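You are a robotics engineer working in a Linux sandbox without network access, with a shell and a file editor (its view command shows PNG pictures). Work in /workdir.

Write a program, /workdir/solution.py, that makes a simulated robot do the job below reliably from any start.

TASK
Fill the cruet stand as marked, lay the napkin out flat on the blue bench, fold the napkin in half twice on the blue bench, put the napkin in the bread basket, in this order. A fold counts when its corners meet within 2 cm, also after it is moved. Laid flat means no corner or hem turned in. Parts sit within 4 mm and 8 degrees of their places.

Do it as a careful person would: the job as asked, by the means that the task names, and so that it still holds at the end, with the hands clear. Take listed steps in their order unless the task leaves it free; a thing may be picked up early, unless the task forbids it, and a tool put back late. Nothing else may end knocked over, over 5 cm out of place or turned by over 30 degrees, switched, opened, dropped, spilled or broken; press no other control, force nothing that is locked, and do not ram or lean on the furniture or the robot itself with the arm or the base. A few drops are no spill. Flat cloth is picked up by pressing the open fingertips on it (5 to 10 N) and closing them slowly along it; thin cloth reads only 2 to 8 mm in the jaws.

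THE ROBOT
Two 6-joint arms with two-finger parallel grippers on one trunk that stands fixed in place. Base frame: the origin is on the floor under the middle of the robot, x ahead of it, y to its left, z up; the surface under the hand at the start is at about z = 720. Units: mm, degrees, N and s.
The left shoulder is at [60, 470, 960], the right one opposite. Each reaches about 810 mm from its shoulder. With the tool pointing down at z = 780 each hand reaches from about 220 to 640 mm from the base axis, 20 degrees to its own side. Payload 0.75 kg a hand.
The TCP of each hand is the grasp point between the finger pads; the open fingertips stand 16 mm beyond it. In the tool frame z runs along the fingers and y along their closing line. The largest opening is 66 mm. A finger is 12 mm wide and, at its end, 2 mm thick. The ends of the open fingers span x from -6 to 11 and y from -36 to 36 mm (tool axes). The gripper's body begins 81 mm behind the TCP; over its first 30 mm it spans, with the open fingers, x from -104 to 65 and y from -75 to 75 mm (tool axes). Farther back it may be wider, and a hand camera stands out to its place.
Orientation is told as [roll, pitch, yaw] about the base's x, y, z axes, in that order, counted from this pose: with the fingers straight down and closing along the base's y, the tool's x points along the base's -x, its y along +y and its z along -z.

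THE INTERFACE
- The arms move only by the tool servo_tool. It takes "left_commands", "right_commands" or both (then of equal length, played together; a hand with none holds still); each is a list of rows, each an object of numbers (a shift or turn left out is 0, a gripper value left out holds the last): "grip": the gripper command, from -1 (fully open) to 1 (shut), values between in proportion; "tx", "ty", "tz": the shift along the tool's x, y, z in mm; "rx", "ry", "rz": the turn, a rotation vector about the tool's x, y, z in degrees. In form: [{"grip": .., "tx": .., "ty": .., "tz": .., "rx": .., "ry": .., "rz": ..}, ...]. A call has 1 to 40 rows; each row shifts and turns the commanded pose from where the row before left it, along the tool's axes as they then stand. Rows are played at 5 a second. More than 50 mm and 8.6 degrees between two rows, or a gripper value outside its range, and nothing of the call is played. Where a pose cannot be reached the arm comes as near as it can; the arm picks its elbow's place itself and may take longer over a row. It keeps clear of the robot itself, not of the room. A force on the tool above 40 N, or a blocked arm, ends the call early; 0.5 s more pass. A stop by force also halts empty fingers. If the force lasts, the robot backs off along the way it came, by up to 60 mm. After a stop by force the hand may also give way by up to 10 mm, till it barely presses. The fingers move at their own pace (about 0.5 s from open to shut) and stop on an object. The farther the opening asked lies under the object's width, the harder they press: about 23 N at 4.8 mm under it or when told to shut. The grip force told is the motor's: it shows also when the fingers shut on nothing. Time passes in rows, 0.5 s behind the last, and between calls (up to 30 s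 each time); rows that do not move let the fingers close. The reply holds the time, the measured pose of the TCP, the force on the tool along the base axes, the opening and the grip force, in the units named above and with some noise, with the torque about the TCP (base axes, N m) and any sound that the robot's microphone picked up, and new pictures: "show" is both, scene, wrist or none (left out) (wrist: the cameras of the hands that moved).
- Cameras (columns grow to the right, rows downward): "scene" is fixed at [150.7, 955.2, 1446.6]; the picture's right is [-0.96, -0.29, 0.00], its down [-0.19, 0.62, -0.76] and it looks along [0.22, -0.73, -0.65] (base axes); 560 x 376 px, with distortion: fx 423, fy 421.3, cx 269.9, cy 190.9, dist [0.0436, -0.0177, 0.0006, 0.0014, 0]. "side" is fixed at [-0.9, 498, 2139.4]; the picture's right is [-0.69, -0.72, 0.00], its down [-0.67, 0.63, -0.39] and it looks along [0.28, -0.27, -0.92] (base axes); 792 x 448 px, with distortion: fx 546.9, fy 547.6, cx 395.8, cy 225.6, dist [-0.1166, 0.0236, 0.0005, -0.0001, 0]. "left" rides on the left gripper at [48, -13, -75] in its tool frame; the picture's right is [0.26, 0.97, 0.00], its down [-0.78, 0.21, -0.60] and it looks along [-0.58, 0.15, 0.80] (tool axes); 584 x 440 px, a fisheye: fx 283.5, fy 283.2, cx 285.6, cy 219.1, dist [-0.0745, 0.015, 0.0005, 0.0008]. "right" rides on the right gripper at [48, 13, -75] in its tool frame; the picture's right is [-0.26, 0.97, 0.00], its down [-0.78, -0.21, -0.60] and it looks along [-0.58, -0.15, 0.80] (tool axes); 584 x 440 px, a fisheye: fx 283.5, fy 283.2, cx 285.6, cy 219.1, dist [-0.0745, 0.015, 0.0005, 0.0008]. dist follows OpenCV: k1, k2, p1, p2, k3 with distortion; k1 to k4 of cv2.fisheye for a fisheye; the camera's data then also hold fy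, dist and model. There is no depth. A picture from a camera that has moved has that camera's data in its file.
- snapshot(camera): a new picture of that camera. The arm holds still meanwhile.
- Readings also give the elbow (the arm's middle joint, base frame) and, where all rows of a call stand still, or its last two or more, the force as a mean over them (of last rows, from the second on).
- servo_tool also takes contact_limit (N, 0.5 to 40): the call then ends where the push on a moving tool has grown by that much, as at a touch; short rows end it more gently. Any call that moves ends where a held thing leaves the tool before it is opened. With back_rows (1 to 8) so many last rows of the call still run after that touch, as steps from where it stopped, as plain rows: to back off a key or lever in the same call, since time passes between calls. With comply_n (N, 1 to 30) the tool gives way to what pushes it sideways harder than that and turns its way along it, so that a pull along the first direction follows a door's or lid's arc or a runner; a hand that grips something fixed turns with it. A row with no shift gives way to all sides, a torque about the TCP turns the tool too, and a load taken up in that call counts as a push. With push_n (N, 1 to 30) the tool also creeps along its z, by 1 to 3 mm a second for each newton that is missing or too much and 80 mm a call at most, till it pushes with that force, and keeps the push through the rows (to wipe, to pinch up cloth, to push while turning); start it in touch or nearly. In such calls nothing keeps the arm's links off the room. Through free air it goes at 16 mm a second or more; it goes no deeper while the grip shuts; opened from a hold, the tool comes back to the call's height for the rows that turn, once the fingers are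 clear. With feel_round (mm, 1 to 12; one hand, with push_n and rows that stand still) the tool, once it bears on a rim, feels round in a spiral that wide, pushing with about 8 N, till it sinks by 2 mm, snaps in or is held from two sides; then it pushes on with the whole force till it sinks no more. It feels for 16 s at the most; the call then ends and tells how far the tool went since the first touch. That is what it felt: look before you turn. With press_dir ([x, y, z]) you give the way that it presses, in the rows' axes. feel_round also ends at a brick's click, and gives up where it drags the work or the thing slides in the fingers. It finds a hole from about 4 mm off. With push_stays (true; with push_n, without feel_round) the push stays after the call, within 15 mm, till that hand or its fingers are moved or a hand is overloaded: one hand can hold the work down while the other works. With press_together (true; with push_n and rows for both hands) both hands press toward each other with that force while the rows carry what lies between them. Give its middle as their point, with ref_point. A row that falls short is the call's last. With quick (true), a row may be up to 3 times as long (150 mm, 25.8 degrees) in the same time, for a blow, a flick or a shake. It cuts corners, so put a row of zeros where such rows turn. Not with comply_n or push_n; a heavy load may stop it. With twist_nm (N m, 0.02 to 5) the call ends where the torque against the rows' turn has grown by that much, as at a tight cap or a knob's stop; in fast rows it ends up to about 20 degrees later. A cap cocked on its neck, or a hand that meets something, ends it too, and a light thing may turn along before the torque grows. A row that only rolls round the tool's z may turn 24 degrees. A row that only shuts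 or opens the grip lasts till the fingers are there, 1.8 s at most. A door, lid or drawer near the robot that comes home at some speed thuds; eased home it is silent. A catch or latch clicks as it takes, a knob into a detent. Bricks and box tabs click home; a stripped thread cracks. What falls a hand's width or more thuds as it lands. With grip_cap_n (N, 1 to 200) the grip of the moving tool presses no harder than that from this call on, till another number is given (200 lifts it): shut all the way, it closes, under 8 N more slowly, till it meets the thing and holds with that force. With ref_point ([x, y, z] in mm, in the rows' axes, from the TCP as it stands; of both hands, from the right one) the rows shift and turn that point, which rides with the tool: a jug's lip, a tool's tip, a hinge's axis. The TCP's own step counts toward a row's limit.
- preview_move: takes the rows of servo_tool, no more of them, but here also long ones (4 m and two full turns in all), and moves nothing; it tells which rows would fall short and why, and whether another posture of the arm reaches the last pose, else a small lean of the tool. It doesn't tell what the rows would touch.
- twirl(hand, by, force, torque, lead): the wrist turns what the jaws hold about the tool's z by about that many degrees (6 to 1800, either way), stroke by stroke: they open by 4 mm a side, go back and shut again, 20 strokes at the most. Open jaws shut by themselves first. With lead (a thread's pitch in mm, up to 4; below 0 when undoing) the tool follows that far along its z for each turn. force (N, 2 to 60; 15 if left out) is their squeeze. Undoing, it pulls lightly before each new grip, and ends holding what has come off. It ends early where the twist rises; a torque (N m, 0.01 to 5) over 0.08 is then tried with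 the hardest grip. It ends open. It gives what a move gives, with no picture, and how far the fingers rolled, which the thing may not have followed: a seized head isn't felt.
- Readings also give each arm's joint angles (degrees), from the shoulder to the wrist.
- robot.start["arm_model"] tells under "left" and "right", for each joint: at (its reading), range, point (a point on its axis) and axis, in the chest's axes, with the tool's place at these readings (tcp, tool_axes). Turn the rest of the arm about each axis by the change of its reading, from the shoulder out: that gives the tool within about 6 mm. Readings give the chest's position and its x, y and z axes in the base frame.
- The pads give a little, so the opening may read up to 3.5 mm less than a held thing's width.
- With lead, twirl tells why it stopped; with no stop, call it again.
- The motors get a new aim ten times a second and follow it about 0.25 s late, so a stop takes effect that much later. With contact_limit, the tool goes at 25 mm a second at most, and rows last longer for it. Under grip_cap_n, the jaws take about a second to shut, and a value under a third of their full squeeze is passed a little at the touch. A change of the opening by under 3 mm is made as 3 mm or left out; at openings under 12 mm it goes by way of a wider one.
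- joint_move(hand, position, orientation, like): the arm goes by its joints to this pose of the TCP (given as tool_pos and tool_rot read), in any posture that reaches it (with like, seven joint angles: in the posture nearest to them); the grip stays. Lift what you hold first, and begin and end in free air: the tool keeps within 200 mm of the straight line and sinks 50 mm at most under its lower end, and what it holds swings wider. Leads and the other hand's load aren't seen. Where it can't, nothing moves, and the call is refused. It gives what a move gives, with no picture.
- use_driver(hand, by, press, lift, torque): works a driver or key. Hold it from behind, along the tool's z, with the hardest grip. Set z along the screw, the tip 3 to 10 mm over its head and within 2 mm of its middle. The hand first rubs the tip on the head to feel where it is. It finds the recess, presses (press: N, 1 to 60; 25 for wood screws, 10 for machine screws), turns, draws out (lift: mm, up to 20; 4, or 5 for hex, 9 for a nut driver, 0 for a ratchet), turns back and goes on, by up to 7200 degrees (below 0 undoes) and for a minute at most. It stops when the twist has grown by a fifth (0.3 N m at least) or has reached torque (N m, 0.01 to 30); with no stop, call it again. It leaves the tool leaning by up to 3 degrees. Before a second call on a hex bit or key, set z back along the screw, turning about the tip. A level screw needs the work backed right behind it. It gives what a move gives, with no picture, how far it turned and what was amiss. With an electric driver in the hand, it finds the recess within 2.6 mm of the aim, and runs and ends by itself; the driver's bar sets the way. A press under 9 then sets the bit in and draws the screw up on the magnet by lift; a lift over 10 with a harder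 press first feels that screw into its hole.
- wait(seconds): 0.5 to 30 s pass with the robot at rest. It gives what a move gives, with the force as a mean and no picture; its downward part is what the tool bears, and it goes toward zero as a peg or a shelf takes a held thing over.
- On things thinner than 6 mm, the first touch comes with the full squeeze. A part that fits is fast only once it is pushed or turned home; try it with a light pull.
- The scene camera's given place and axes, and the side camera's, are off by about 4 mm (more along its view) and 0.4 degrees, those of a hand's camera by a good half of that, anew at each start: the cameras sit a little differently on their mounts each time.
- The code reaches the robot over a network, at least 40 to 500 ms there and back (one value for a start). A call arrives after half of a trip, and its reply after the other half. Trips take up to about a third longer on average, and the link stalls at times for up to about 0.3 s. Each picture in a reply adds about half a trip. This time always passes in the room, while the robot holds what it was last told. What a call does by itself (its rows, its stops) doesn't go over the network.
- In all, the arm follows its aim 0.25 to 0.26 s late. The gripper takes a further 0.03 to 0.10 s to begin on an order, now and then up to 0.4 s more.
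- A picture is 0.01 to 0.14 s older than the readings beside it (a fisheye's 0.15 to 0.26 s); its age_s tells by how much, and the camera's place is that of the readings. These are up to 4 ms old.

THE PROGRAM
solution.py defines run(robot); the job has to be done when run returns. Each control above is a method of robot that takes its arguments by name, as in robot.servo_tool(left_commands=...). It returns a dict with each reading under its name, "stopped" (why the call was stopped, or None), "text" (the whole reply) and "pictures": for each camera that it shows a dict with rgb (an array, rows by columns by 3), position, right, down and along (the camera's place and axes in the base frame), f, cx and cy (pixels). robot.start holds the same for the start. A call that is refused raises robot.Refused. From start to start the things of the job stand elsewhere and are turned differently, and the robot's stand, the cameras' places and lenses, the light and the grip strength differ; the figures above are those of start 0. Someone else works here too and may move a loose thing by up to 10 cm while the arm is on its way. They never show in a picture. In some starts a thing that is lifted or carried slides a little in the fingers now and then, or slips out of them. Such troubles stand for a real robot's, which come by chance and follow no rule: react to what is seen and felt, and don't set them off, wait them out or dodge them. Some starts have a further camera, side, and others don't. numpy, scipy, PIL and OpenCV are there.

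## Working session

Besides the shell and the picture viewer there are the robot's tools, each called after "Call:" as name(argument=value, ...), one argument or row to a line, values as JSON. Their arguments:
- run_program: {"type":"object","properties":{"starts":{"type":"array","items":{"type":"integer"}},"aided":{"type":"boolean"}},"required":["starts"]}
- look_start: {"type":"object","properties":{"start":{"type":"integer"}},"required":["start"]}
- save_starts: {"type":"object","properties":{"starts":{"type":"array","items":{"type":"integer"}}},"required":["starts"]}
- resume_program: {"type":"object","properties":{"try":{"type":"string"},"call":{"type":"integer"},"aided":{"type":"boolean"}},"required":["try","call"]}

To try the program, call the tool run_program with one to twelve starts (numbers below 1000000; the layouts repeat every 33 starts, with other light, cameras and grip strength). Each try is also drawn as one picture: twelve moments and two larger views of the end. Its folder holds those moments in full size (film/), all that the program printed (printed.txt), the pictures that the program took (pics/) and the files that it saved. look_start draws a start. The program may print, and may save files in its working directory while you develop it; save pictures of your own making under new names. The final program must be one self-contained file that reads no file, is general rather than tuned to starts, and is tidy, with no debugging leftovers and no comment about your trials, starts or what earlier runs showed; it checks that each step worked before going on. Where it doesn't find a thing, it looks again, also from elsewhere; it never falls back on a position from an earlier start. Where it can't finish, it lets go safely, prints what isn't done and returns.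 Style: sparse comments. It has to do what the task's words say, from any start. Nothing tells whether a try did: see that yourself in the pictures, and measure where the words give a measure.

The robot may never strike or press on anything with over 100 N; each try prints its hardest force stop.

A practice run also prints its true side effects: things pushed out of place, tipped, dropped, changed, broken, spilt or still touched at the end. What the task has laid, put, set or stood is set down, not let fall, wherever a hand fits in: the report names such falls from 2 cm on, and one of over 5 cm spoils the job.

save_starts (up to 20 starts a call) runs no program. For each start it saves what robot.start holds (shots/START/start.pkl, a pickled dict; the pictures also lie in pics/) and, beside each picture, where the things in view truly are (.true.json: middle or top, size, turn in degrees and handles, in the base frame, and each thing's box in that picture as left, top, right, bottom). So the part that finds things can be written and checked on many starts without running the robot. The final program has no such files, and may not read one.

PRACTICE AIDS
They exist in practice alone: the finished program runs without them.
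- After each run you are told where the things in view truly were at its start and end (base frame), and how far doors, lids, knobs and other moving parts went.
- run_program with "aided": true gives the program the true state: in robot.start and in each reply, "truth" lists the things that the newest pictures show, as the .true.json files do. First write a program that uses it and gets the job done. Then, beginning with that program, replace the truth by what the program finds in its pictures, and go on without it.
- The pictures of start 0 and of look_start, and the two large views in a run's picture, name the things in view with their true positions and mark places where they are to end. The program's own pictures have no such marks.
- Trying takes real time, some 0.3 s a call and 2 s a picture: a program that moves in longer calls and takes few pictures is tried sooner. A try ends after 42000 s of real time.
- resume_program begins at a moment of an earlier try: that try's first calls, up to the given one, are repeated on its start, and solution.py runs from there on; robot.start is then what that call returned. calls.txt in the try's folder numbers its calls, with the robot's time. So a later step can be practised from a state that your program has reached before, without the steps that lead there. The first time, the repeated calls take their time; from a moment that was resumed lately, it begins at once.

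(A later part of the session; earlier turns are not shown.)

```bash
cd /workdir/dev; sed -n '17,33p;134,188p;212,228p' parts/20_stand.py; grep -n "likeness(\|tones(" parts/*.py | cut -c1-170; sed -n '205,245p' parts/40_things.py
```

```text
def blind(view, margin=6):
    """Where a picture shows the hand's own fingers, or nothing."""
    mask = np.zeros(view.rgb.shape[:2], np.uint8)
    if view.arm:
        position, axes = view.tool
        for sign in (1, -1):
            sections = finger_outline(view.width, sign)
            for a, b in zip(sections, sections[1:]):
                steps = np.linspace(a, b, 4)
                for k in range(3):
                    paint_hull(mask, view, steps[k:k + 2].reshape(-1, 3) @ axes.T + position)
        mask[norm(np.stack(np.indices(mask.shape)[::-1], -1) - view.middle) > view.focal[0]] = 1
        mask[int(view.middle[1] + 0.62 * view.focal[1]):] = 1
        mask = cv2.dilate(mask, disc(margin))
    mask[:2] = mask[-2:] = mask[:, :2] = mask[:, -2:] = 1
    return mask

class Sighting:
    """A camera's pose in the stand's frame, fitted to the edges of the stand's top."""

    def __init__(self, view, stand, hidden=None, reaches=(8, 6, 4, 3, 2, 2)):
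        self.view = view
        hidden = blind(view) if hidden is None else hidden
        points, normals, in_well = stand_edges()
        image = smooth(view)
        channels = np.where(in_well[:, None], [0.45, 0.55, 0.0], [1.0, 0.2, -0.4])
        position = about_z(-stand[2]) @ (view.position - on_stand(stand, np.zeros(3)))
        axes = about_z(-stand[2]) @ view.axes
        prior = np.array([80, 80, 80, 40, 40, 40, 4.0])
        fit = np.zeros(7)
        self.count = self.share = 0

        def pose(x):
            return position + x[:3], turn(x[3:6]) @ axes

        for reach in reaches:
            pixels, across = edge_normals(view, points, np.cross(normals, UP), normals, pose(fit))
            found, step = nearest_edges(image, pixels, across, reach, lambda d: np.einsum("nkc,nc->nk", d, channels))
            shown = sample(hidden, pixels, 1) == 0
            good = shown & (step > 3)
            if good.sum() < 40:
                return

            def misfit(x):
                gaps = np.sum((view.project(points[good], pose(x)) - found[good]) * across[good], 1)
                return np.r_[gaps + x[6], x / prior]

            result = least_squares(misfit, fit, loss="cauchy", f_scale=reach / 6, max_nfev=12)
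            fit = result.x
        close = np.abs(result.fun[:-7]) < 0.7
        self.count = int(close.sum())
        self.share = min(((close & (in_well[good] == kind)).sum() + 6) / ((shown & (in_well == kind)).sum() + 6)
                         for kind in (True, False))
        self.position, self.axes = pose(fit)
        spread = np.linalg.inv(result.jac.T @ result.jac)[:6, :6] * 0.45 ** 2
        self.whiten = np.linalg.inv(np.linalg.cholesky(spread + np.diag([0.3] * 3 + [0.06] * 3) ** 2))

    def sure(self, count=55):
        return self.count >= count and self.share > 0.58

    def stand(self):
        """Where the stand is by this picture alone."""
        axes = self.view.axes @ self.axes.T
        middle = self.view.on_plane(self.view.project(np.zeros(3), (self.position, self.axes)), STAND_TOP)
        return np.r_[middle[:2], heading(axes[:, 0])]

    def misfit(self, errors, stand):
        position, axes = self.view.pose_with(errors)
        back = about_z(-stand[2])
        return self.whiten @ np.r_[back @ (position - on_stand(stand, np.zeros(3))) - self.position,
                                   turn_of(back @ axes @ self.axes.T)]

    def add(self, sighting):
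        """Returns whether the stand turned out to have been moved."""
        known = sum(old.view.arm is sighting.view.arm for old, _ in self.sightings)
        seen = sighting.stand()
        limits = (6, 2.5) if known >= 5 else (30, 6) if known >= 2 else (90, 15)
        same = [norm(seen[:2] - place[:2]) < limits[0] and abs(wrap(seen[2] - place[2])) < limits[1]
                for place in self.places]
        moved = not any(same[-1:])
        if moved and len(same) > 1 and same[-2]:
            self.places.pop()
            self.sightings = [entry for entry in self.sightings if entry[1] < len(self.places)]
        elif moved:
            self.places.append(seen)
        self.sightings.append((sighting, len(self.places) - 1))
        self.solve()
        return moved

parts/40_things.py:47:def tones(view):
parts/40_things.py:58:def likeness(view, colour):
parts/40_things.py:60:    values = tones(view).astype(np.float32)
parts/40_things.py:75:        own, cap = sample(likeness(view, cruet.body), pixels[:7]), sample(likeness(view, cruet.top), pixels[7:])
parts/40_things.py:158:        own, tone = sample(likeness(view, colour), pixels[:24]), sample(tones(view).astype(np.float32), pixels)
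parts/40_things.py:161:        capped = np.mean(capped * (0.5 + 0.5 * sample(likeness(view, cruet.top[:2] + ((-3, 3),)), pixels[24:28])), 0)
parts/40_things.py:214:        total, count = total + shown * sample(likeness(view, colour), pixels), count + shown
parts/55_fill.py:425:            wood = np.minimum(likeness(view, WOOD), 1 - likeness(view, cruet.lit))
    return np.argmax(agree) / 2 - 12, max(agree)


def from_above(views, grid, z, colour):
    """How like a colour each cell of a level looks, averaged over the pictures that show it, and their number."""
    total = count = 0
    for view in views:
        pixels = view.project(at_height(grid.points, z))
        shown = sample(blind(view), pixels, 1) == 0
        total, count = total + shown * sample(likeness(view, colour), pixels), count + shown
    return (total / np.maximum(count, 1)).astype(np.float32), count


def find_ledge(views):
    """Where the blue top ends, as x at y = 0 and its slope along y."""
    grid = Grid((560, -400), (860, 600), 2.0)
    blue, count = from_above(views, grid, BENCH_Z, BLUE)
    best = (0, None)
    for slope, x in itertools.product(np.linspace(-0.04, 0.04, 9), np.arange(600, 830, 2.0)):
        ys = grid.points[0, ::4, 1]
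        points = np.stack([x + slope * ys + np.array([[-5], [5]]), [ys, ys]], -1)
        near, far = grid.read(blue, points) * (grid.read(np.float32(count > 0), points).min(0) == 1)
        best = max(best, ((near - far).sum(), (x, slope)), key=lambda entry: entry[0])
    return best[1] if best[0] > 20 else None


def find_basket(views, around):
    """The basket's [x, y, yaw], from its rim."""
    grid = Grid(around - 330, around + 330, 2.0)
    wood, count = from_above(views, grid, BASKET_RIM - 3, WOOD)
    seen, best = np.float32(count > 0), (0.8, None)
    for yaw in np.arange(-44, 45, 2.0):
        local = np.abs((np.stack(np.indices((185, 185)), -1) - 92) * 2.0 @ about_z(yaw)[:2, :2]) - (BASKET_HALF - 40)
        beyond = outside(local[..., 0], local[..., 1]) - 40
        rim, outer = np.float32((beyond < 0) & (beyond > -12)), np.float32((beyond > 0) & (beyond < 12))
        mean = lambda weight: (cv2.matchTemplate(wood, weight, cv2.TM_CCORR)
                               / np.maximum(cv2.matchTemplate(seen, weight, cv2.TM_CCORR), 0.6 * weight.sum()))
        score = 1.5 * (mean(rim) - mean(outer))
        cell = np.unravel_index(np.argmax(score), score.shape)
        best = max(best, (score[cell], np.r_[grid.point(np.array(cell) + 92), yaw]), key=lambda entry: entry[0])
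    return best[1]
```

```bash
cd /workdir/dev; wc -l parts/*.py; cat parts/75_scoop.py
```

```text
   398 parts/10_base.py
   253 parts/20_stand.py
   173 parts/30_room.py
   245 parts/40_things.py
   161 parts/50_survey.py
    87 parts/52_mover.py
   465 parts/55_fill.py
   282 parts/60_napkin.py
   588 parts/70_cloth.py
   308 parts/75_scoop.py
   151 parts/80_job.py
  3111 total


# ---------------------------------------------------------------- taking several layers by their faces

SLOPE, FLIP = 38.0, 165.0
ARC = 135.0  # a higher arc sets the crease beyond the strip's middle
ARCH, GATHER = 62.0, 17.0
FINGER = 4.0  # how far the fingertips' middle lies from the tool's axis
OVER_RIM = [(35, 85, 45), (-25, 92, 45), (-70, 82, 45), (-110, 62, 45), (-160, 40, 48)]  # before the rim, up, slope


def sloped(arm, tip, way, slope, flip=0, width=0):
    """The pose that slopes down along a heading, rolled about its axis, with its lower fingertip at a point."""
    yaw = way + 90 * arm.side
    axes = tool_axes([arm.side * (slope - 90), 0, yaw]) @ about_z(-arm.side * flip)
    return tipped(tip + width / 2 * axes[:, 1] * np.sign(axes[2, 1]), axes, yaw + arm.side * flip)


def cloth_at(view, points):
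    """Which points show cloth, in a patch that holds some bench too."""
    rgb = sample(smooth(view, 0.8), view.project(points))
    red, warm, _ = hues(rgb)
    least = max(np.percentile(warm, 10) + 0.12, -0.05)
    cloth = rgb[..., 0] - rgb[..., 2] > least * (rgb[..., 0] + rgb[..., 2]) + 6
    cloth &= rgb[..., 0] > 0.2 * rgb[cloth].max(initial=0)
    patches, count = ndimage.label(ndimage.binary_opening(cloth, np.ones((3, 3))))
    if not count:
        raise Mishap("the napkin's hem was not found")
    checks = ndimage.sum(red > 0.12, patches, 1 + np.arange(count))
    return np.isin(patches, 1 + np.flatnonzero(checks >= min(checks.max(), 8)))


class Scoop:
    """An edge that a hand takes from outside; places count from a corner along it, inward and up."""

    def __init__(self, arm, corner, along, middle, gape=40, deep=24):
        self.arm, self.corner, self.along, self.gape, self.deep = arm, corner, unit(along), gape, deep
        across = toward(heading(along) + 90)
        self.inward = across * np.sign(across @ (middle - corner))
        self.axes = np.array([[*self.along, 0], [*self.inward, 0], UP])
        self.grasp = 40.0

    def point(self, *place):
        return at_height(self.corner, BENCH_Z) + np.stack(np.broadcast_arrays(*place), -1) @ self.axes

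    def place(self, point):
        return (point - self.point(0, 0, 0)) @ self.axes.T

    def pose(self, inside, height, width=0, flip=0, slope=SLOPE, ahead=0):
        tip = self.point(self.grasp + ahead, inside, height)
        return sloped(self.arm, tip, heading(self.inward), slope, flip, width)

    def fingertip(self):
        pose = self.arm.pose()
        closing = tool_axes(pose[3:])[:, 1]
        return self.place(tip_of(pose) - self.arm.width / 2 * closing * np.sign(closing[2]))

    def find_corner(self, view, size=36):
        """The place of the cloth's corner."""
        steps = np.arange(size, -20, -0.5)
        score = (cloth_at(view, self.point(steps[:, None], steps, 3)) - 0.5).cumsum(0).cumsum(1)
        print("corner", steps[list(np.unravel_index(score.argmax(), score.shape))])
        return np.minimum(steps[list(np.unravel_index(score.argmax(), score.shape))], (20, 30))

    def follow_corner(self, view):
        self.corner = self.point(*self.find_corner(view), 0)[:2]

    def edge(self, view):
        """The cloth's lower edge, taken to rise upright from where it lies on the bench."""
        points = self.point(np.arange(-20, 112.0)[:, None], np.arange(-15, 24, 0.5), 1)
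        cloth = cloth_at(view, points)
        if cloth.any(1).sum() < 50:
            raise Mishap("the napkin's hem was not found")
        seen, eye = self.place(points[np.arange(len(points)), cloth.argmax(1)][cloth.any(1)]), self.place(view.position)
        seen = seen[np.argmin(seen[:10, 1] + 0.5 * seen[:10, 0]):]
        return eye + (seen - eye) * (np.percentile(seen[:, 1], 20) - eye[1]) / (seen - eye)[:, 1:2]


def mouth(edge):
    """Where a finger finds the most room under an edge, and that room."""
    places = edge[0, 0] + np.arange(75)
    heights = np.interp(places, edge[:, 0], edge[:, 2])
    feet = [np.argmin(heights[:25] + 0.1 * places[:25]), 40 + np.argmin(heights[40:] + 0.1 * places[40:])]
    heights -= np.polyval(np.polyfit(places[feet], heights[feet], 1), places)
    room = ndimage.minimum_filter1d(heights, 11)
    best = 14 + np.argmax((room + 0.5 * ndimage.uniform_filter1d(heights, 11))[14:60])
    return places[best] + 1, room[best]


class Folder:
    def __init__(self, hands):
        self.hands, self.rig, self.survey, self.room = hands, hands.rig, hands.survey, hands.room

    def together(self, scoops, route, speed, width=None, **options):
        grips = None if width is None else {scoop.arm: grip_for(width) for scoop in scoops}
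        if self.rig.move({scoop.arm: route(scoop) for scoop in scoops}, speed, grips, **options):
            raise Mishap("the napkin could not be carried")

    def jaws(self, scoops, pose, first, last):
        """Opens or shuts the jaws while the lower finger stays."""
        widths = np.r_[np.linspace(first, last, int(abs(last - first) / 7) + 2)[1:], last]
        self.rig.play({scoop.arm: [pose(scoop, width) for width in widths] for scoop in scoops},
                      {scoop.arm: [grip_for(width) for width in widths] for scoop in scoops})

    def slide_in(self, scoop, clear=2.0, level_till=6):
        """Feels for the bench beside the cloth and leads the lower finger in just clear of it; returns its height."""
        self.together([scoop], lambda s: [s.pose(-18, 5, s.gape)], 100, scoop.gape)
        self.rig.settle([scoop.arm], 1.5, 3)
        self.together([scoop], lambda s: [s.pose(-18, -4, s.gape)], 20, pressing=True)
        floor, trim = scoop.fingertip()[2], 1.0
        for inside in (-16, -12, -8, -4, *range(0, scoop.deep + 1, 6)):
            height = floor + clear + max(inside - level_till, 0) / 10
            self.rig.move({scoop.arm: [scoop.pose(inside, height + trim, scoop.gape)]}, 40, pressing=True)
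            _, reached, up = scoop.fingertip()
            trim += 0.5 * (height - up) + 0.5 * (inside - reached > 2)
            print((scoop.fingertip() - [scoop.grasp, inside, floor]).round(1).tolist(), end=" ")
        self.debug("under", [scoop])
        return floor

    def clamp(self, scoop, height):
        self.together([scoop], lambda s: [s.pose(s.deep, height, s.gape)], 50)
        self.jaws([scoop], lambda s, width: s.pose(s.deep, height, width), scoop.gape, 0)
        print("clamp", scoop.arm.width, scoop.fingertip())
        self.debug("clamped", [scoop])
        return scoop.arm.width

    def take_hems(self, scoop, aside):
        """Clamps the strip's open corner while the other hand arches the hems; tells whether it has both layers."""
        rig, hands, arm, other = self.rig, self.hands, scoop.arm, self.rig.other(scoop.arm)
        over = lambda *place: sloped(other, scoop.point(48 + aside, *place), heading(-scoop.inward), 52, -90)
        rig.travel({arm: [scoop.pose(-26, 14, scoop.gape)], other: [over(45, 50)]}, 120, {other: grip_for(ARCH)})
        scoop.follow_corner(rig.look(arm))
        rig.travel({arm: [scoop.pose(-30, 6, scoop.gape)], other: [over(28, 14)]}, 90)
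        rig.settle([other], 1.5, 3)
        hands.touch_down({other: over(28, 6)}, 10)
        for gather in (GATHER, GATHER + 6, GATHER + 12):
            hands.work_jaws({other: other.goal}, {other: 1.6 * scoop.along}, ARCH - gather)
            self.debug("arched", [scoop])
            edge = scoop.edge(rig.look(arm))
            place, room = mouth(edge)
            print("mouth", edge[0], place, room)
            if room > 2.5:
                break
        scoop.corner, scoop.grasp = scoop.point(0, min(edge[0, 1], 4), 0)[:2], place + FINGER
        floor = self.slide_in(scoop, 0.5) if room > 2.5 else None
        hands.work_jaws({other: other.goal}, {other: 1.2 * scoop.along}, ARCH)
        scoop.grasp = 36
        place = (-28, 50) if floor is None else (scoop.deep, floor + 3)
        self.together([scoop], lambda s: [s.pose(*place, s.gape, ahead=-3)], 30)
        self.debug("slid", [scoop])
        hands.unload([other])
        rig.travel({other: [over(46, 18), over(95, 75)]}, 100)
        if floor is None:
            return False
        self.clamp(scoop, floor + 3)
        end = scoop.find_corner(rig.look(arm), 45)[0]
        scoop.corner, scoop.grasp = scoop.corner + end * scoop.along, scoop.grasp - end
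        self.together([scoop], lambda s: [s.pose(s.deep, 45, ahead=12)], 70)
        if self.has_all(scoop):
            return True
        self.give_back([scoop])
        return False

    def take_crease(self, scoop):
        """Clamps the crease as near to its end as it can be caught."""
        for scoop.grasp in (24, 40, 60):
            self.together([scoop], lambda s: [s.pose(-16, 80, 0, -45, 46), s.pose(-26, 14, s.gape)], 150, scoop.gape)
            scoop.follow_corner(self.rig.look(scoop.arm))
            if self.clamp(scoop, self.slide_in(scoop) + 3) > 0.6:
                break

    def give_back(self, scoops):
        """Lays lifted edges down where they were."""
        self.together(scoops, lambda s: [s.pose(s.deep, 22, ahead=4), s.pose(s.deep, 9, ahead=-4)], 60)
        self.jaws(scoops, lambda s, width: s.pose(s.deep, 9, width, ahead=-4), 0, 28)
        self.together(scoops, lambda s: [s.pose(-18, 9, 28, ahead=-4), s.pose(-28, 50, 28)], 60)

    def let_go(self, creased, open_):
        """Lowers the turned end and lets its open corner spring off the fingers while it is taut, then its crease."""
        heights = {open_: 12, creased: 22}
        over = lambda s, inside, width=0, up=0: s.pose(inside, heights[s] + up, width, FLIP, SLOPE + 5)
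        self.together(heights, lambda s: [over(s, s.deep)], 60, pressing=True)
        print("tips", [(end.fingertip() - [end.grasp, end.deep, heights[end]]).round(1) for end in (creased, open_)])
        open_.deep -= 11
        self.together([open_], lambda s: [over(s, s.deep)], 40, pressing=True)
        self.debug("laid", heights)
        for scoop, gape in ((open_, 16), (creased, 30)):
            self.jaws([scoop], lambda s, width: over(s, s.deep, width), 0, gape)
            self.together([scoop], lambda s: [over(s, -18, gape), over(s, -28, gape, 55)], 60)
            self.debug("off")

    def withdraw(self, scoops, flip=0):
        self.together(scoops, lambda s: [s.pose(-40, 200, 16, flip * share, ahead=150 - 80 * share - s.grasp)
                                         for share in np.linspace(1, 0, 5)], 200)

    def has_all(self, scoop):
        """Whether no cloth is left lying under a lifted corner."""
        view, points = self.rig.look(scoop.arm), scoop.point(np.arange(0, 21, 2)[:, None], np.arange(4, 25, 2), 2)
        under = np.mean(hues(sample(smooth(view, 1), view.project(points)))[1] > 0)
        print("under", under)
        self.debug("lifted", [scoop])
        return under < 0.04 and scoop.arm.width > 0.6

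    def tauten(self, held, drawn):
        """Lifts the clamped end and draws it taut; tells whether it held."""
        for drawn.deep in range(drawn.deep, -40, -7):
            self.together([held, drawn], lambda s: [s.pose(s.deep, 68, ahead=25)], 70, pressing=drawn.deep < 10)
            lag = sum(scoop.fingertip()[1] - scoop.deep for scoop in (held, drawn))
            print("lag", drawn.deep, lag)
            if drawn.deep < 10 and lag > 4:
                break
        drawn.deep += lag + 3
        return lag > 2

    def take_end(self, creased, open_, aside):
        """Lifts the strip's end by both corners; tells whether all its layers came along."""
        rig, arm = self.rig, open_.arm
        above = sloped(creased.arm, open_.point(48, 100, 180), heading(-open_.inward), 52, -90)
        rig.travel({arm: [open_.pose(*place, 0, -45, 46) for place in ((-70, 200), (-24, 65))],
                    creased.arm: [above, raised(above, -60)]}, 220, {arm: grip_for(open_.gape)})
        if not self.take_hems(open_, aside):
            return False
        self.together([open_], lambda s: [s.pose(s.deep, 10, ahead=-2)], 70)
        self.take_crease(creased)
        if self.tauten(open_, creased) and self.has_all(open_) and creased.arm.width > 0.6:
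            return True
        self.give_back([creased, open_])
        return False

    def arc(self, start, end, share):
        """A pose on the way of a corner that is turned over onto another; halfway the hand lies level."""
        ahead, high = (1 - np.cos(np.pi * share)) / 2, np.sin(np.pi * share)
        first, last = start.point(start.grasp, start.deep, 16), end.point(end.grasp + 14, end.deep, 32)
        tip = first + ahead * (last - first) + (ARC - start.grasp) * high * UP
        for slope in np.arange(SLOPE + 5 * share - 40 * high ** 2, 50, 2):
            pose = sloped(start.arm, tip, heading(start.inward), slope, FLIP * share)
            if self.room.clearance(start.arm, pose, 0) > 15:
                break
        return pose

    def fold_over(self, napkin, aside):
        """Turns the near end of the strip over onto its far end; returns the open corner that it covered, if any."""
        rig = self.rig
        far_left, near_left, near_right, far_right = napkin.upright
        sides = (rig.left, near_left, far_left, 40, 14), (rig.right, near_right, far_right, 28, 24)
        ends = {Scoop(arm, near, far - near, napkin.middle, *bite): Scoop(arm, far, near - far, napkin.middle)
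                for arm, near, far, *bite in sides}
        creased, open_ = ends
        if not self.take_end(creased, open_, aside):
            self.withdraw(ends)
            return None
        for start, end in ends.items():
            end.grasp, end.deep = start.grasp + 4, start.deep - 7
        span = lambda scoops: np.subtract(*(s.point(s.grasp, s.deep, 0)[:2] for s in scoops)) @ open_.inward
        ends[creased].deep += span(ends.values()) - span(ends)
        print("left", ends[creased].deep)
        self.together(ends, lambda s: [self.arc(s, ends[s], share / 12) for share in range(3, 13)], 110, pressing=True)
        self.debug("over", ends.values())
        for end in ends.values():
            end.corner = end.corner + end.find_corner(rig.look(end.arm))[0] * end.along
        self.let_go(*ends.values())
        self.withdraw(list(ends.values()), FLIP)
        return ends[open_]

    def turn_stack(self, napkin):
        """Slides the stack under the open fingertips till its crease, which lies near, faces the basket."""
        hands, arm, basket = self.hands, self.rig.right, self.room.basket
        _, left, right, _ = napkin.upright
        inward = heading(left - right) - 90
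        holds = [hold for _, hold in hands.holds(arm, napkin.middle, inward - 45, 66, tilts=2)]
        hold = min(holds, key=lambda hold: abs(hold.yaw - 45) - abs(hold.pitch))
        spin, shift = wrap(basket[2] + 90 - inward), basket[:2] + 355 * toward(basket[2] + 90) - hold.point
        route = np.array([hold.pose(hold.point + share * shift, 2, share * spin, (1 - share) * hold.pitch)
                          for share in np.linspace(0, 1, 7)])
        hands.approach({arm: raised(route[0], 18)}, 66)
        self.rig.settle([arm], 2, 2)
        pressed = hands.touch_down({arm: route[0]}, 6)[arm] - route[0]
        self.rig.move({arm: route[1:] + pressed}, 40, pressing=True)
        hands.lift_off([arm])

    def stow(self, napkin, aside, thickness):
        """Draws the stack by its crease over the rim into the basket; tells whether it got hold of it."""
        arm, basket = self.rig.right, self.room.basket
        _, _, near, far = napkin.upright
        crease = Scoop(arm, near, far - near, napkin.middle)
        rim = Scoop(arm, basket[:2] + BASKET_HALF * toward(basket[2] + 90), toward(basket[2]), napkin.middle)
        crease.grasp, rim.grasp = norm(far - near) / 2 + aside, aside
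        self.together([crease], lambda s: [s.pose(-16, height, s.gape) for height in (200, 20)], 160, crease.gape)
        self.slide_in(crease, 0, 16)
        if not thickness < self.clamp(crease, 16) < 5:
            self.give_back([crease])
            return False
        route = [crease.pose(crease.deep, 45)] + [rim.pose(*step[:2], slope=step[2]) for step in OVER_RIM]
        self.together([rim], lambda s: route + [s.pose(-186, 24, slope=58)], 70)
        self.debug("laid")  # dev
        self.jaws([rim], lambda s, width: s.pose(-186, 22, width, slope=62), 0, 18)
        self.together([rim], lambda s: [s.pose(*at, 18, slope=72) for at in ((-200, 28), (-210, 45), (-210, 100))], 50)
        return True

    def see_stowed(self):
        arm, basket = self.rig.right, self.room.basket
        pose = viewpoint(arm, at_height(basket, BASKET_FLOOR), basket[2], 5, 330)
        napkin = Napkin([self.survey.see(arm, pose + [aside, 0, 0, 0, 0, 0]) for aside in (-40, 40)],
                        self.room, BASKET_FLOOR + 6)
        if napkin.area < 0.08 * SIDE ** 2 or not self.room.in_basket(napkin.outline):
            raise Mishap("the napkin is not in the basket")
        self.hands.debug("stowed", napkin)
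        return napkin
```

```bash
cd /workdir/dev; cat parts/80_job.py; cat x_u.py; cat ed.py; cat build.sh
```

```text
# ---------------------------------------------------------------- the job

ATTEMPTS = 20
CREEP = 3.0  # how far the strip's resting end is drawn aside by the second fold
STRIP_SPREAD, STACK_SPREAD = 13.0, 17.0  # how far apart the layers' corners may be reckoned to lie


def require(condition, trouble):
    if not condition:
        raise Mishap(trouble)


class Attempt:
    """One go at folding and stowing the flat napkin.

    Offsets tell how far corners stand back from the outermost one, across the first fold and along it.
    """

    def __init__(self, folder):
        self.folder, self.hands, self.survey = folder, folder.hands, folder.survey
        self.tip = self.weave = self.overhangs = self.upper = self.lower = self.bottom = None

    def top_offset(self, napkin, index, signs, z=BENCH_Z + 4):
        self.tip, offset = self.hands.inspect(napkin, index, signs, z)
        return offset

    def judge(self, offsets, most):
        spread = max(norm(np.subtract(a, b)) for a, b in itertools.combinations(offsets, 2))
        print("JUDGE", np.round(offsets, 1).tolist(), spread.round(1))
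        require(spread < most, "the napkin's corners do not meet")

    def judge_stack(self, top):
        second = np.where(np.minimum(top, self.bottom) > 3, 0, top + self.upper)
        self.judge([top, second, self.bottom, self.bottom + self.lower], STACK_SPREAD)

    def fold_once(self, flat):
        self.weave = flat.weave()
        self.overhangs = self.hands.halve(flat)

    def check_strip(self):
        strip = self.hands.see("fold1")
        self.tip = strip.upright[3]
        require(strip.is_strip(), "the first fold is crooked")
        self.upper = self.top_offset(strip, 2, self.weave[::-1] * [-1, 1])[::-1]
        self.lower = np.maximum(self.top_offset(strip, 3, self.weave), [self.overhangs[0], 0.75 * self.upper[1]])
        self.judge([[0, 0], self.upper, self.lower, [max(self.overhangs[1], 0), 0]], STRIP_SPREAD)
        return strip

    def fold_again(self):
        for aside in (0, 8, -5, 13):
            covered = self.folder.fold_over(self.check_strip(), aside)
            if covered:
                break
        require(covered, "the strip's layers were not all caught")
        square = self.hands.see("fold2")
        require(square.is_square(), "the second fold is crooked")
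        top = self.top_offset(square, 3, -self.weave)
        print("covered", covered.corner, self.tip)
        self.bottom = np.maximum(-covered.place(at_height(self.tip, BENCH_Z))[1::-1] - [CREEP, 0], 0)
        self.judge_stack(top)
        return square

    def stow(self, square):
        self.survey.park(self.hands.rig.left)
        self.survey.see_basket()
        self.folder.turn_stack(square)
        for aside, thickness in ((0, 2.15), (12, 2.15), (-12, 2.05), (6, 1.7), (-6, 1.7)):
            square = self.hands.see("turned")
            self.tip = square.upright[0]
            require(square.is_square(), "the folds came open")
            if self.folder.stow(square, aside, thickness):
                break
        square = self.folder.see_stowed()
        self.tip = square.upright[0]
        require(square.is_square(), "the folds came open")
        self.judge_stack(self.top_offset(square, 0, -self.weave, BASKET_FLOOR + 5))


class Job:
    def __init__(self, robot):
        self.rig = Rig(robot)
        self.survey = Survey(self.rig)
        self.mover = Mover(self.rig, self.survey)
        self.filler = Filler(self.rig, self.survey, self.mover)
        self.hands = Hands(self.rig, self.survey)
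        self.folder = Folder(self.hands)

    def do_napkin(self):
        tip = None
        for _ in range(ATTEMPTS):
            attempt = Attempt(self.folder)
            try:
                attempt.fold_once(self.hands.flatten(() if tip is None else self.hands.undo(tip)))
                return attempt.stow(attempt.fold_again())
            except Mishap as mishap:
                print("mishap", mishap)
                self.hands.put_down()
                tip = attempt.tip
        raise Unfinished("the napkin is not folded in the basket")

    def clear_bench(self):
        self.survey.park(self.rig.left)
        self.survey.see_basket()
        self.survey.park(self.rig.right)
        self.survey.find_stand()
        self.mover.make_room()

    def free_hands(self):
        if self.filler.held:
            self.filler.recover()
        self.hands.put_down()

    def attempt(self, step):
        """Carries out a step, beginning it again after a mishap."""
        for _ in range(3):
            try:
                return step()
            except Mishap as mishap:
                trouble = mishap
                with contextlib.suppress(Mishap):
                    self.free_hands()
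        raise Unfinished(trouble)

    def finish(self):
        self.mover.put_back()
        self.folder.see_stowed()
        self.survey.park(self.rig.right)

    def give_up(self, troubles):
        for step in (self.free_hands, self.mover.put_back):
            with contextlib.suppress(*troubles):
                step()


def run(robot):
    job = Job(robot)
    steps = {"filling the cruet stand": lambda: job.filler.fill(job.survey.begin()),
             "making room on the bench": job.clear_bench,
             "spreading and folding the napkin and putting it in the basket": job.do_napkin,
             "putting the stand and the basket back": job.finish}
    troubles = (Unfinished, Mishap, robot.Refused, ValueError, IndexError, cv2.error)
    for index, step in enumerate(steps.values()):
        try:
            job.attempt(step)
        except troubles as trouble:
            job.give_up(troubles)
            print("Stopped: %s. Not done: %s." % (trouble, "; ".join(list(steps)[index:])))  # keep
            return
    print("The cruet stand is filled and the folded napkin is in the bread basket.")  # keep
from x_a3 import *
from x_k import stereo
import traceback, sol
Room.doubtful={}
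def run(robot,END=2600):
    D=Dev(robot); g,J=D.g,D.J; dbg=D.H.debug; st={}; D.K.debug=lambda tag,s=():D.say(tag)
    def debug(tag,N=None,marks=()):
        if tag=='args': return save('args%02d.pkl'%D.k,marks)
        if tag=='near':
            print('pic%d near'%D.k); return stereo(D,*marks,st['tag'],st.get('oc'))
        if N is not None and not D.aided: print('%4d pic%d %s'%(g.reply['time_s'],D.k,tag))
        dbg(tag,N,marks)
        if N is not None: st['tag']=tag; st['oc']=inside(D.t['own_corners'],*D.ref) if D.aided and D.t else None
        if tag=='look' and g.reply['time_s']>END: raise Unfinished('dev time')
    D.H.debug=debug; sol.Job=lambda robot:J; cb=J.clear_bench
    def clear_bench():
        if D.aided: print('SEATED',seated(g))
        D.mark(); cb(); D.mark()
    J.clear_bench=clear_bench
    with quiet():
        try:
            if D.label=='start': sol.run(robot)
            else: J.do_napkin(); J.finish()
        except Exception: traceback.print_exc(file=sys.stdout)
    print(open('out.txt').readlines()[-1])
class Ed:
    def __init__(s,name):
        import glob; s.p=glob.glob('/workdir/dev/parts/%s*.py'%name)[0]; s.s=open(s.p).read()
    def cut(s,a,b,new=''):
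        i=s.s.index(a); j=s.s.index(b,i) if b else len(s.s); s.s=s.s[:i]+new+s.s[j:]; open(s.p,'w').write(s.s)
    def rep(s,a,b,n=1):
        assert s.s.count(a)==n,(a,s.s.count(a)); s.s=s.s.replace(a,b); open(s.p,'w').write(s.s)
#!/bin/sh
cd /workdir/dev; cat parts/*.py > sol.py; python3 -m py_compile sol.py
```

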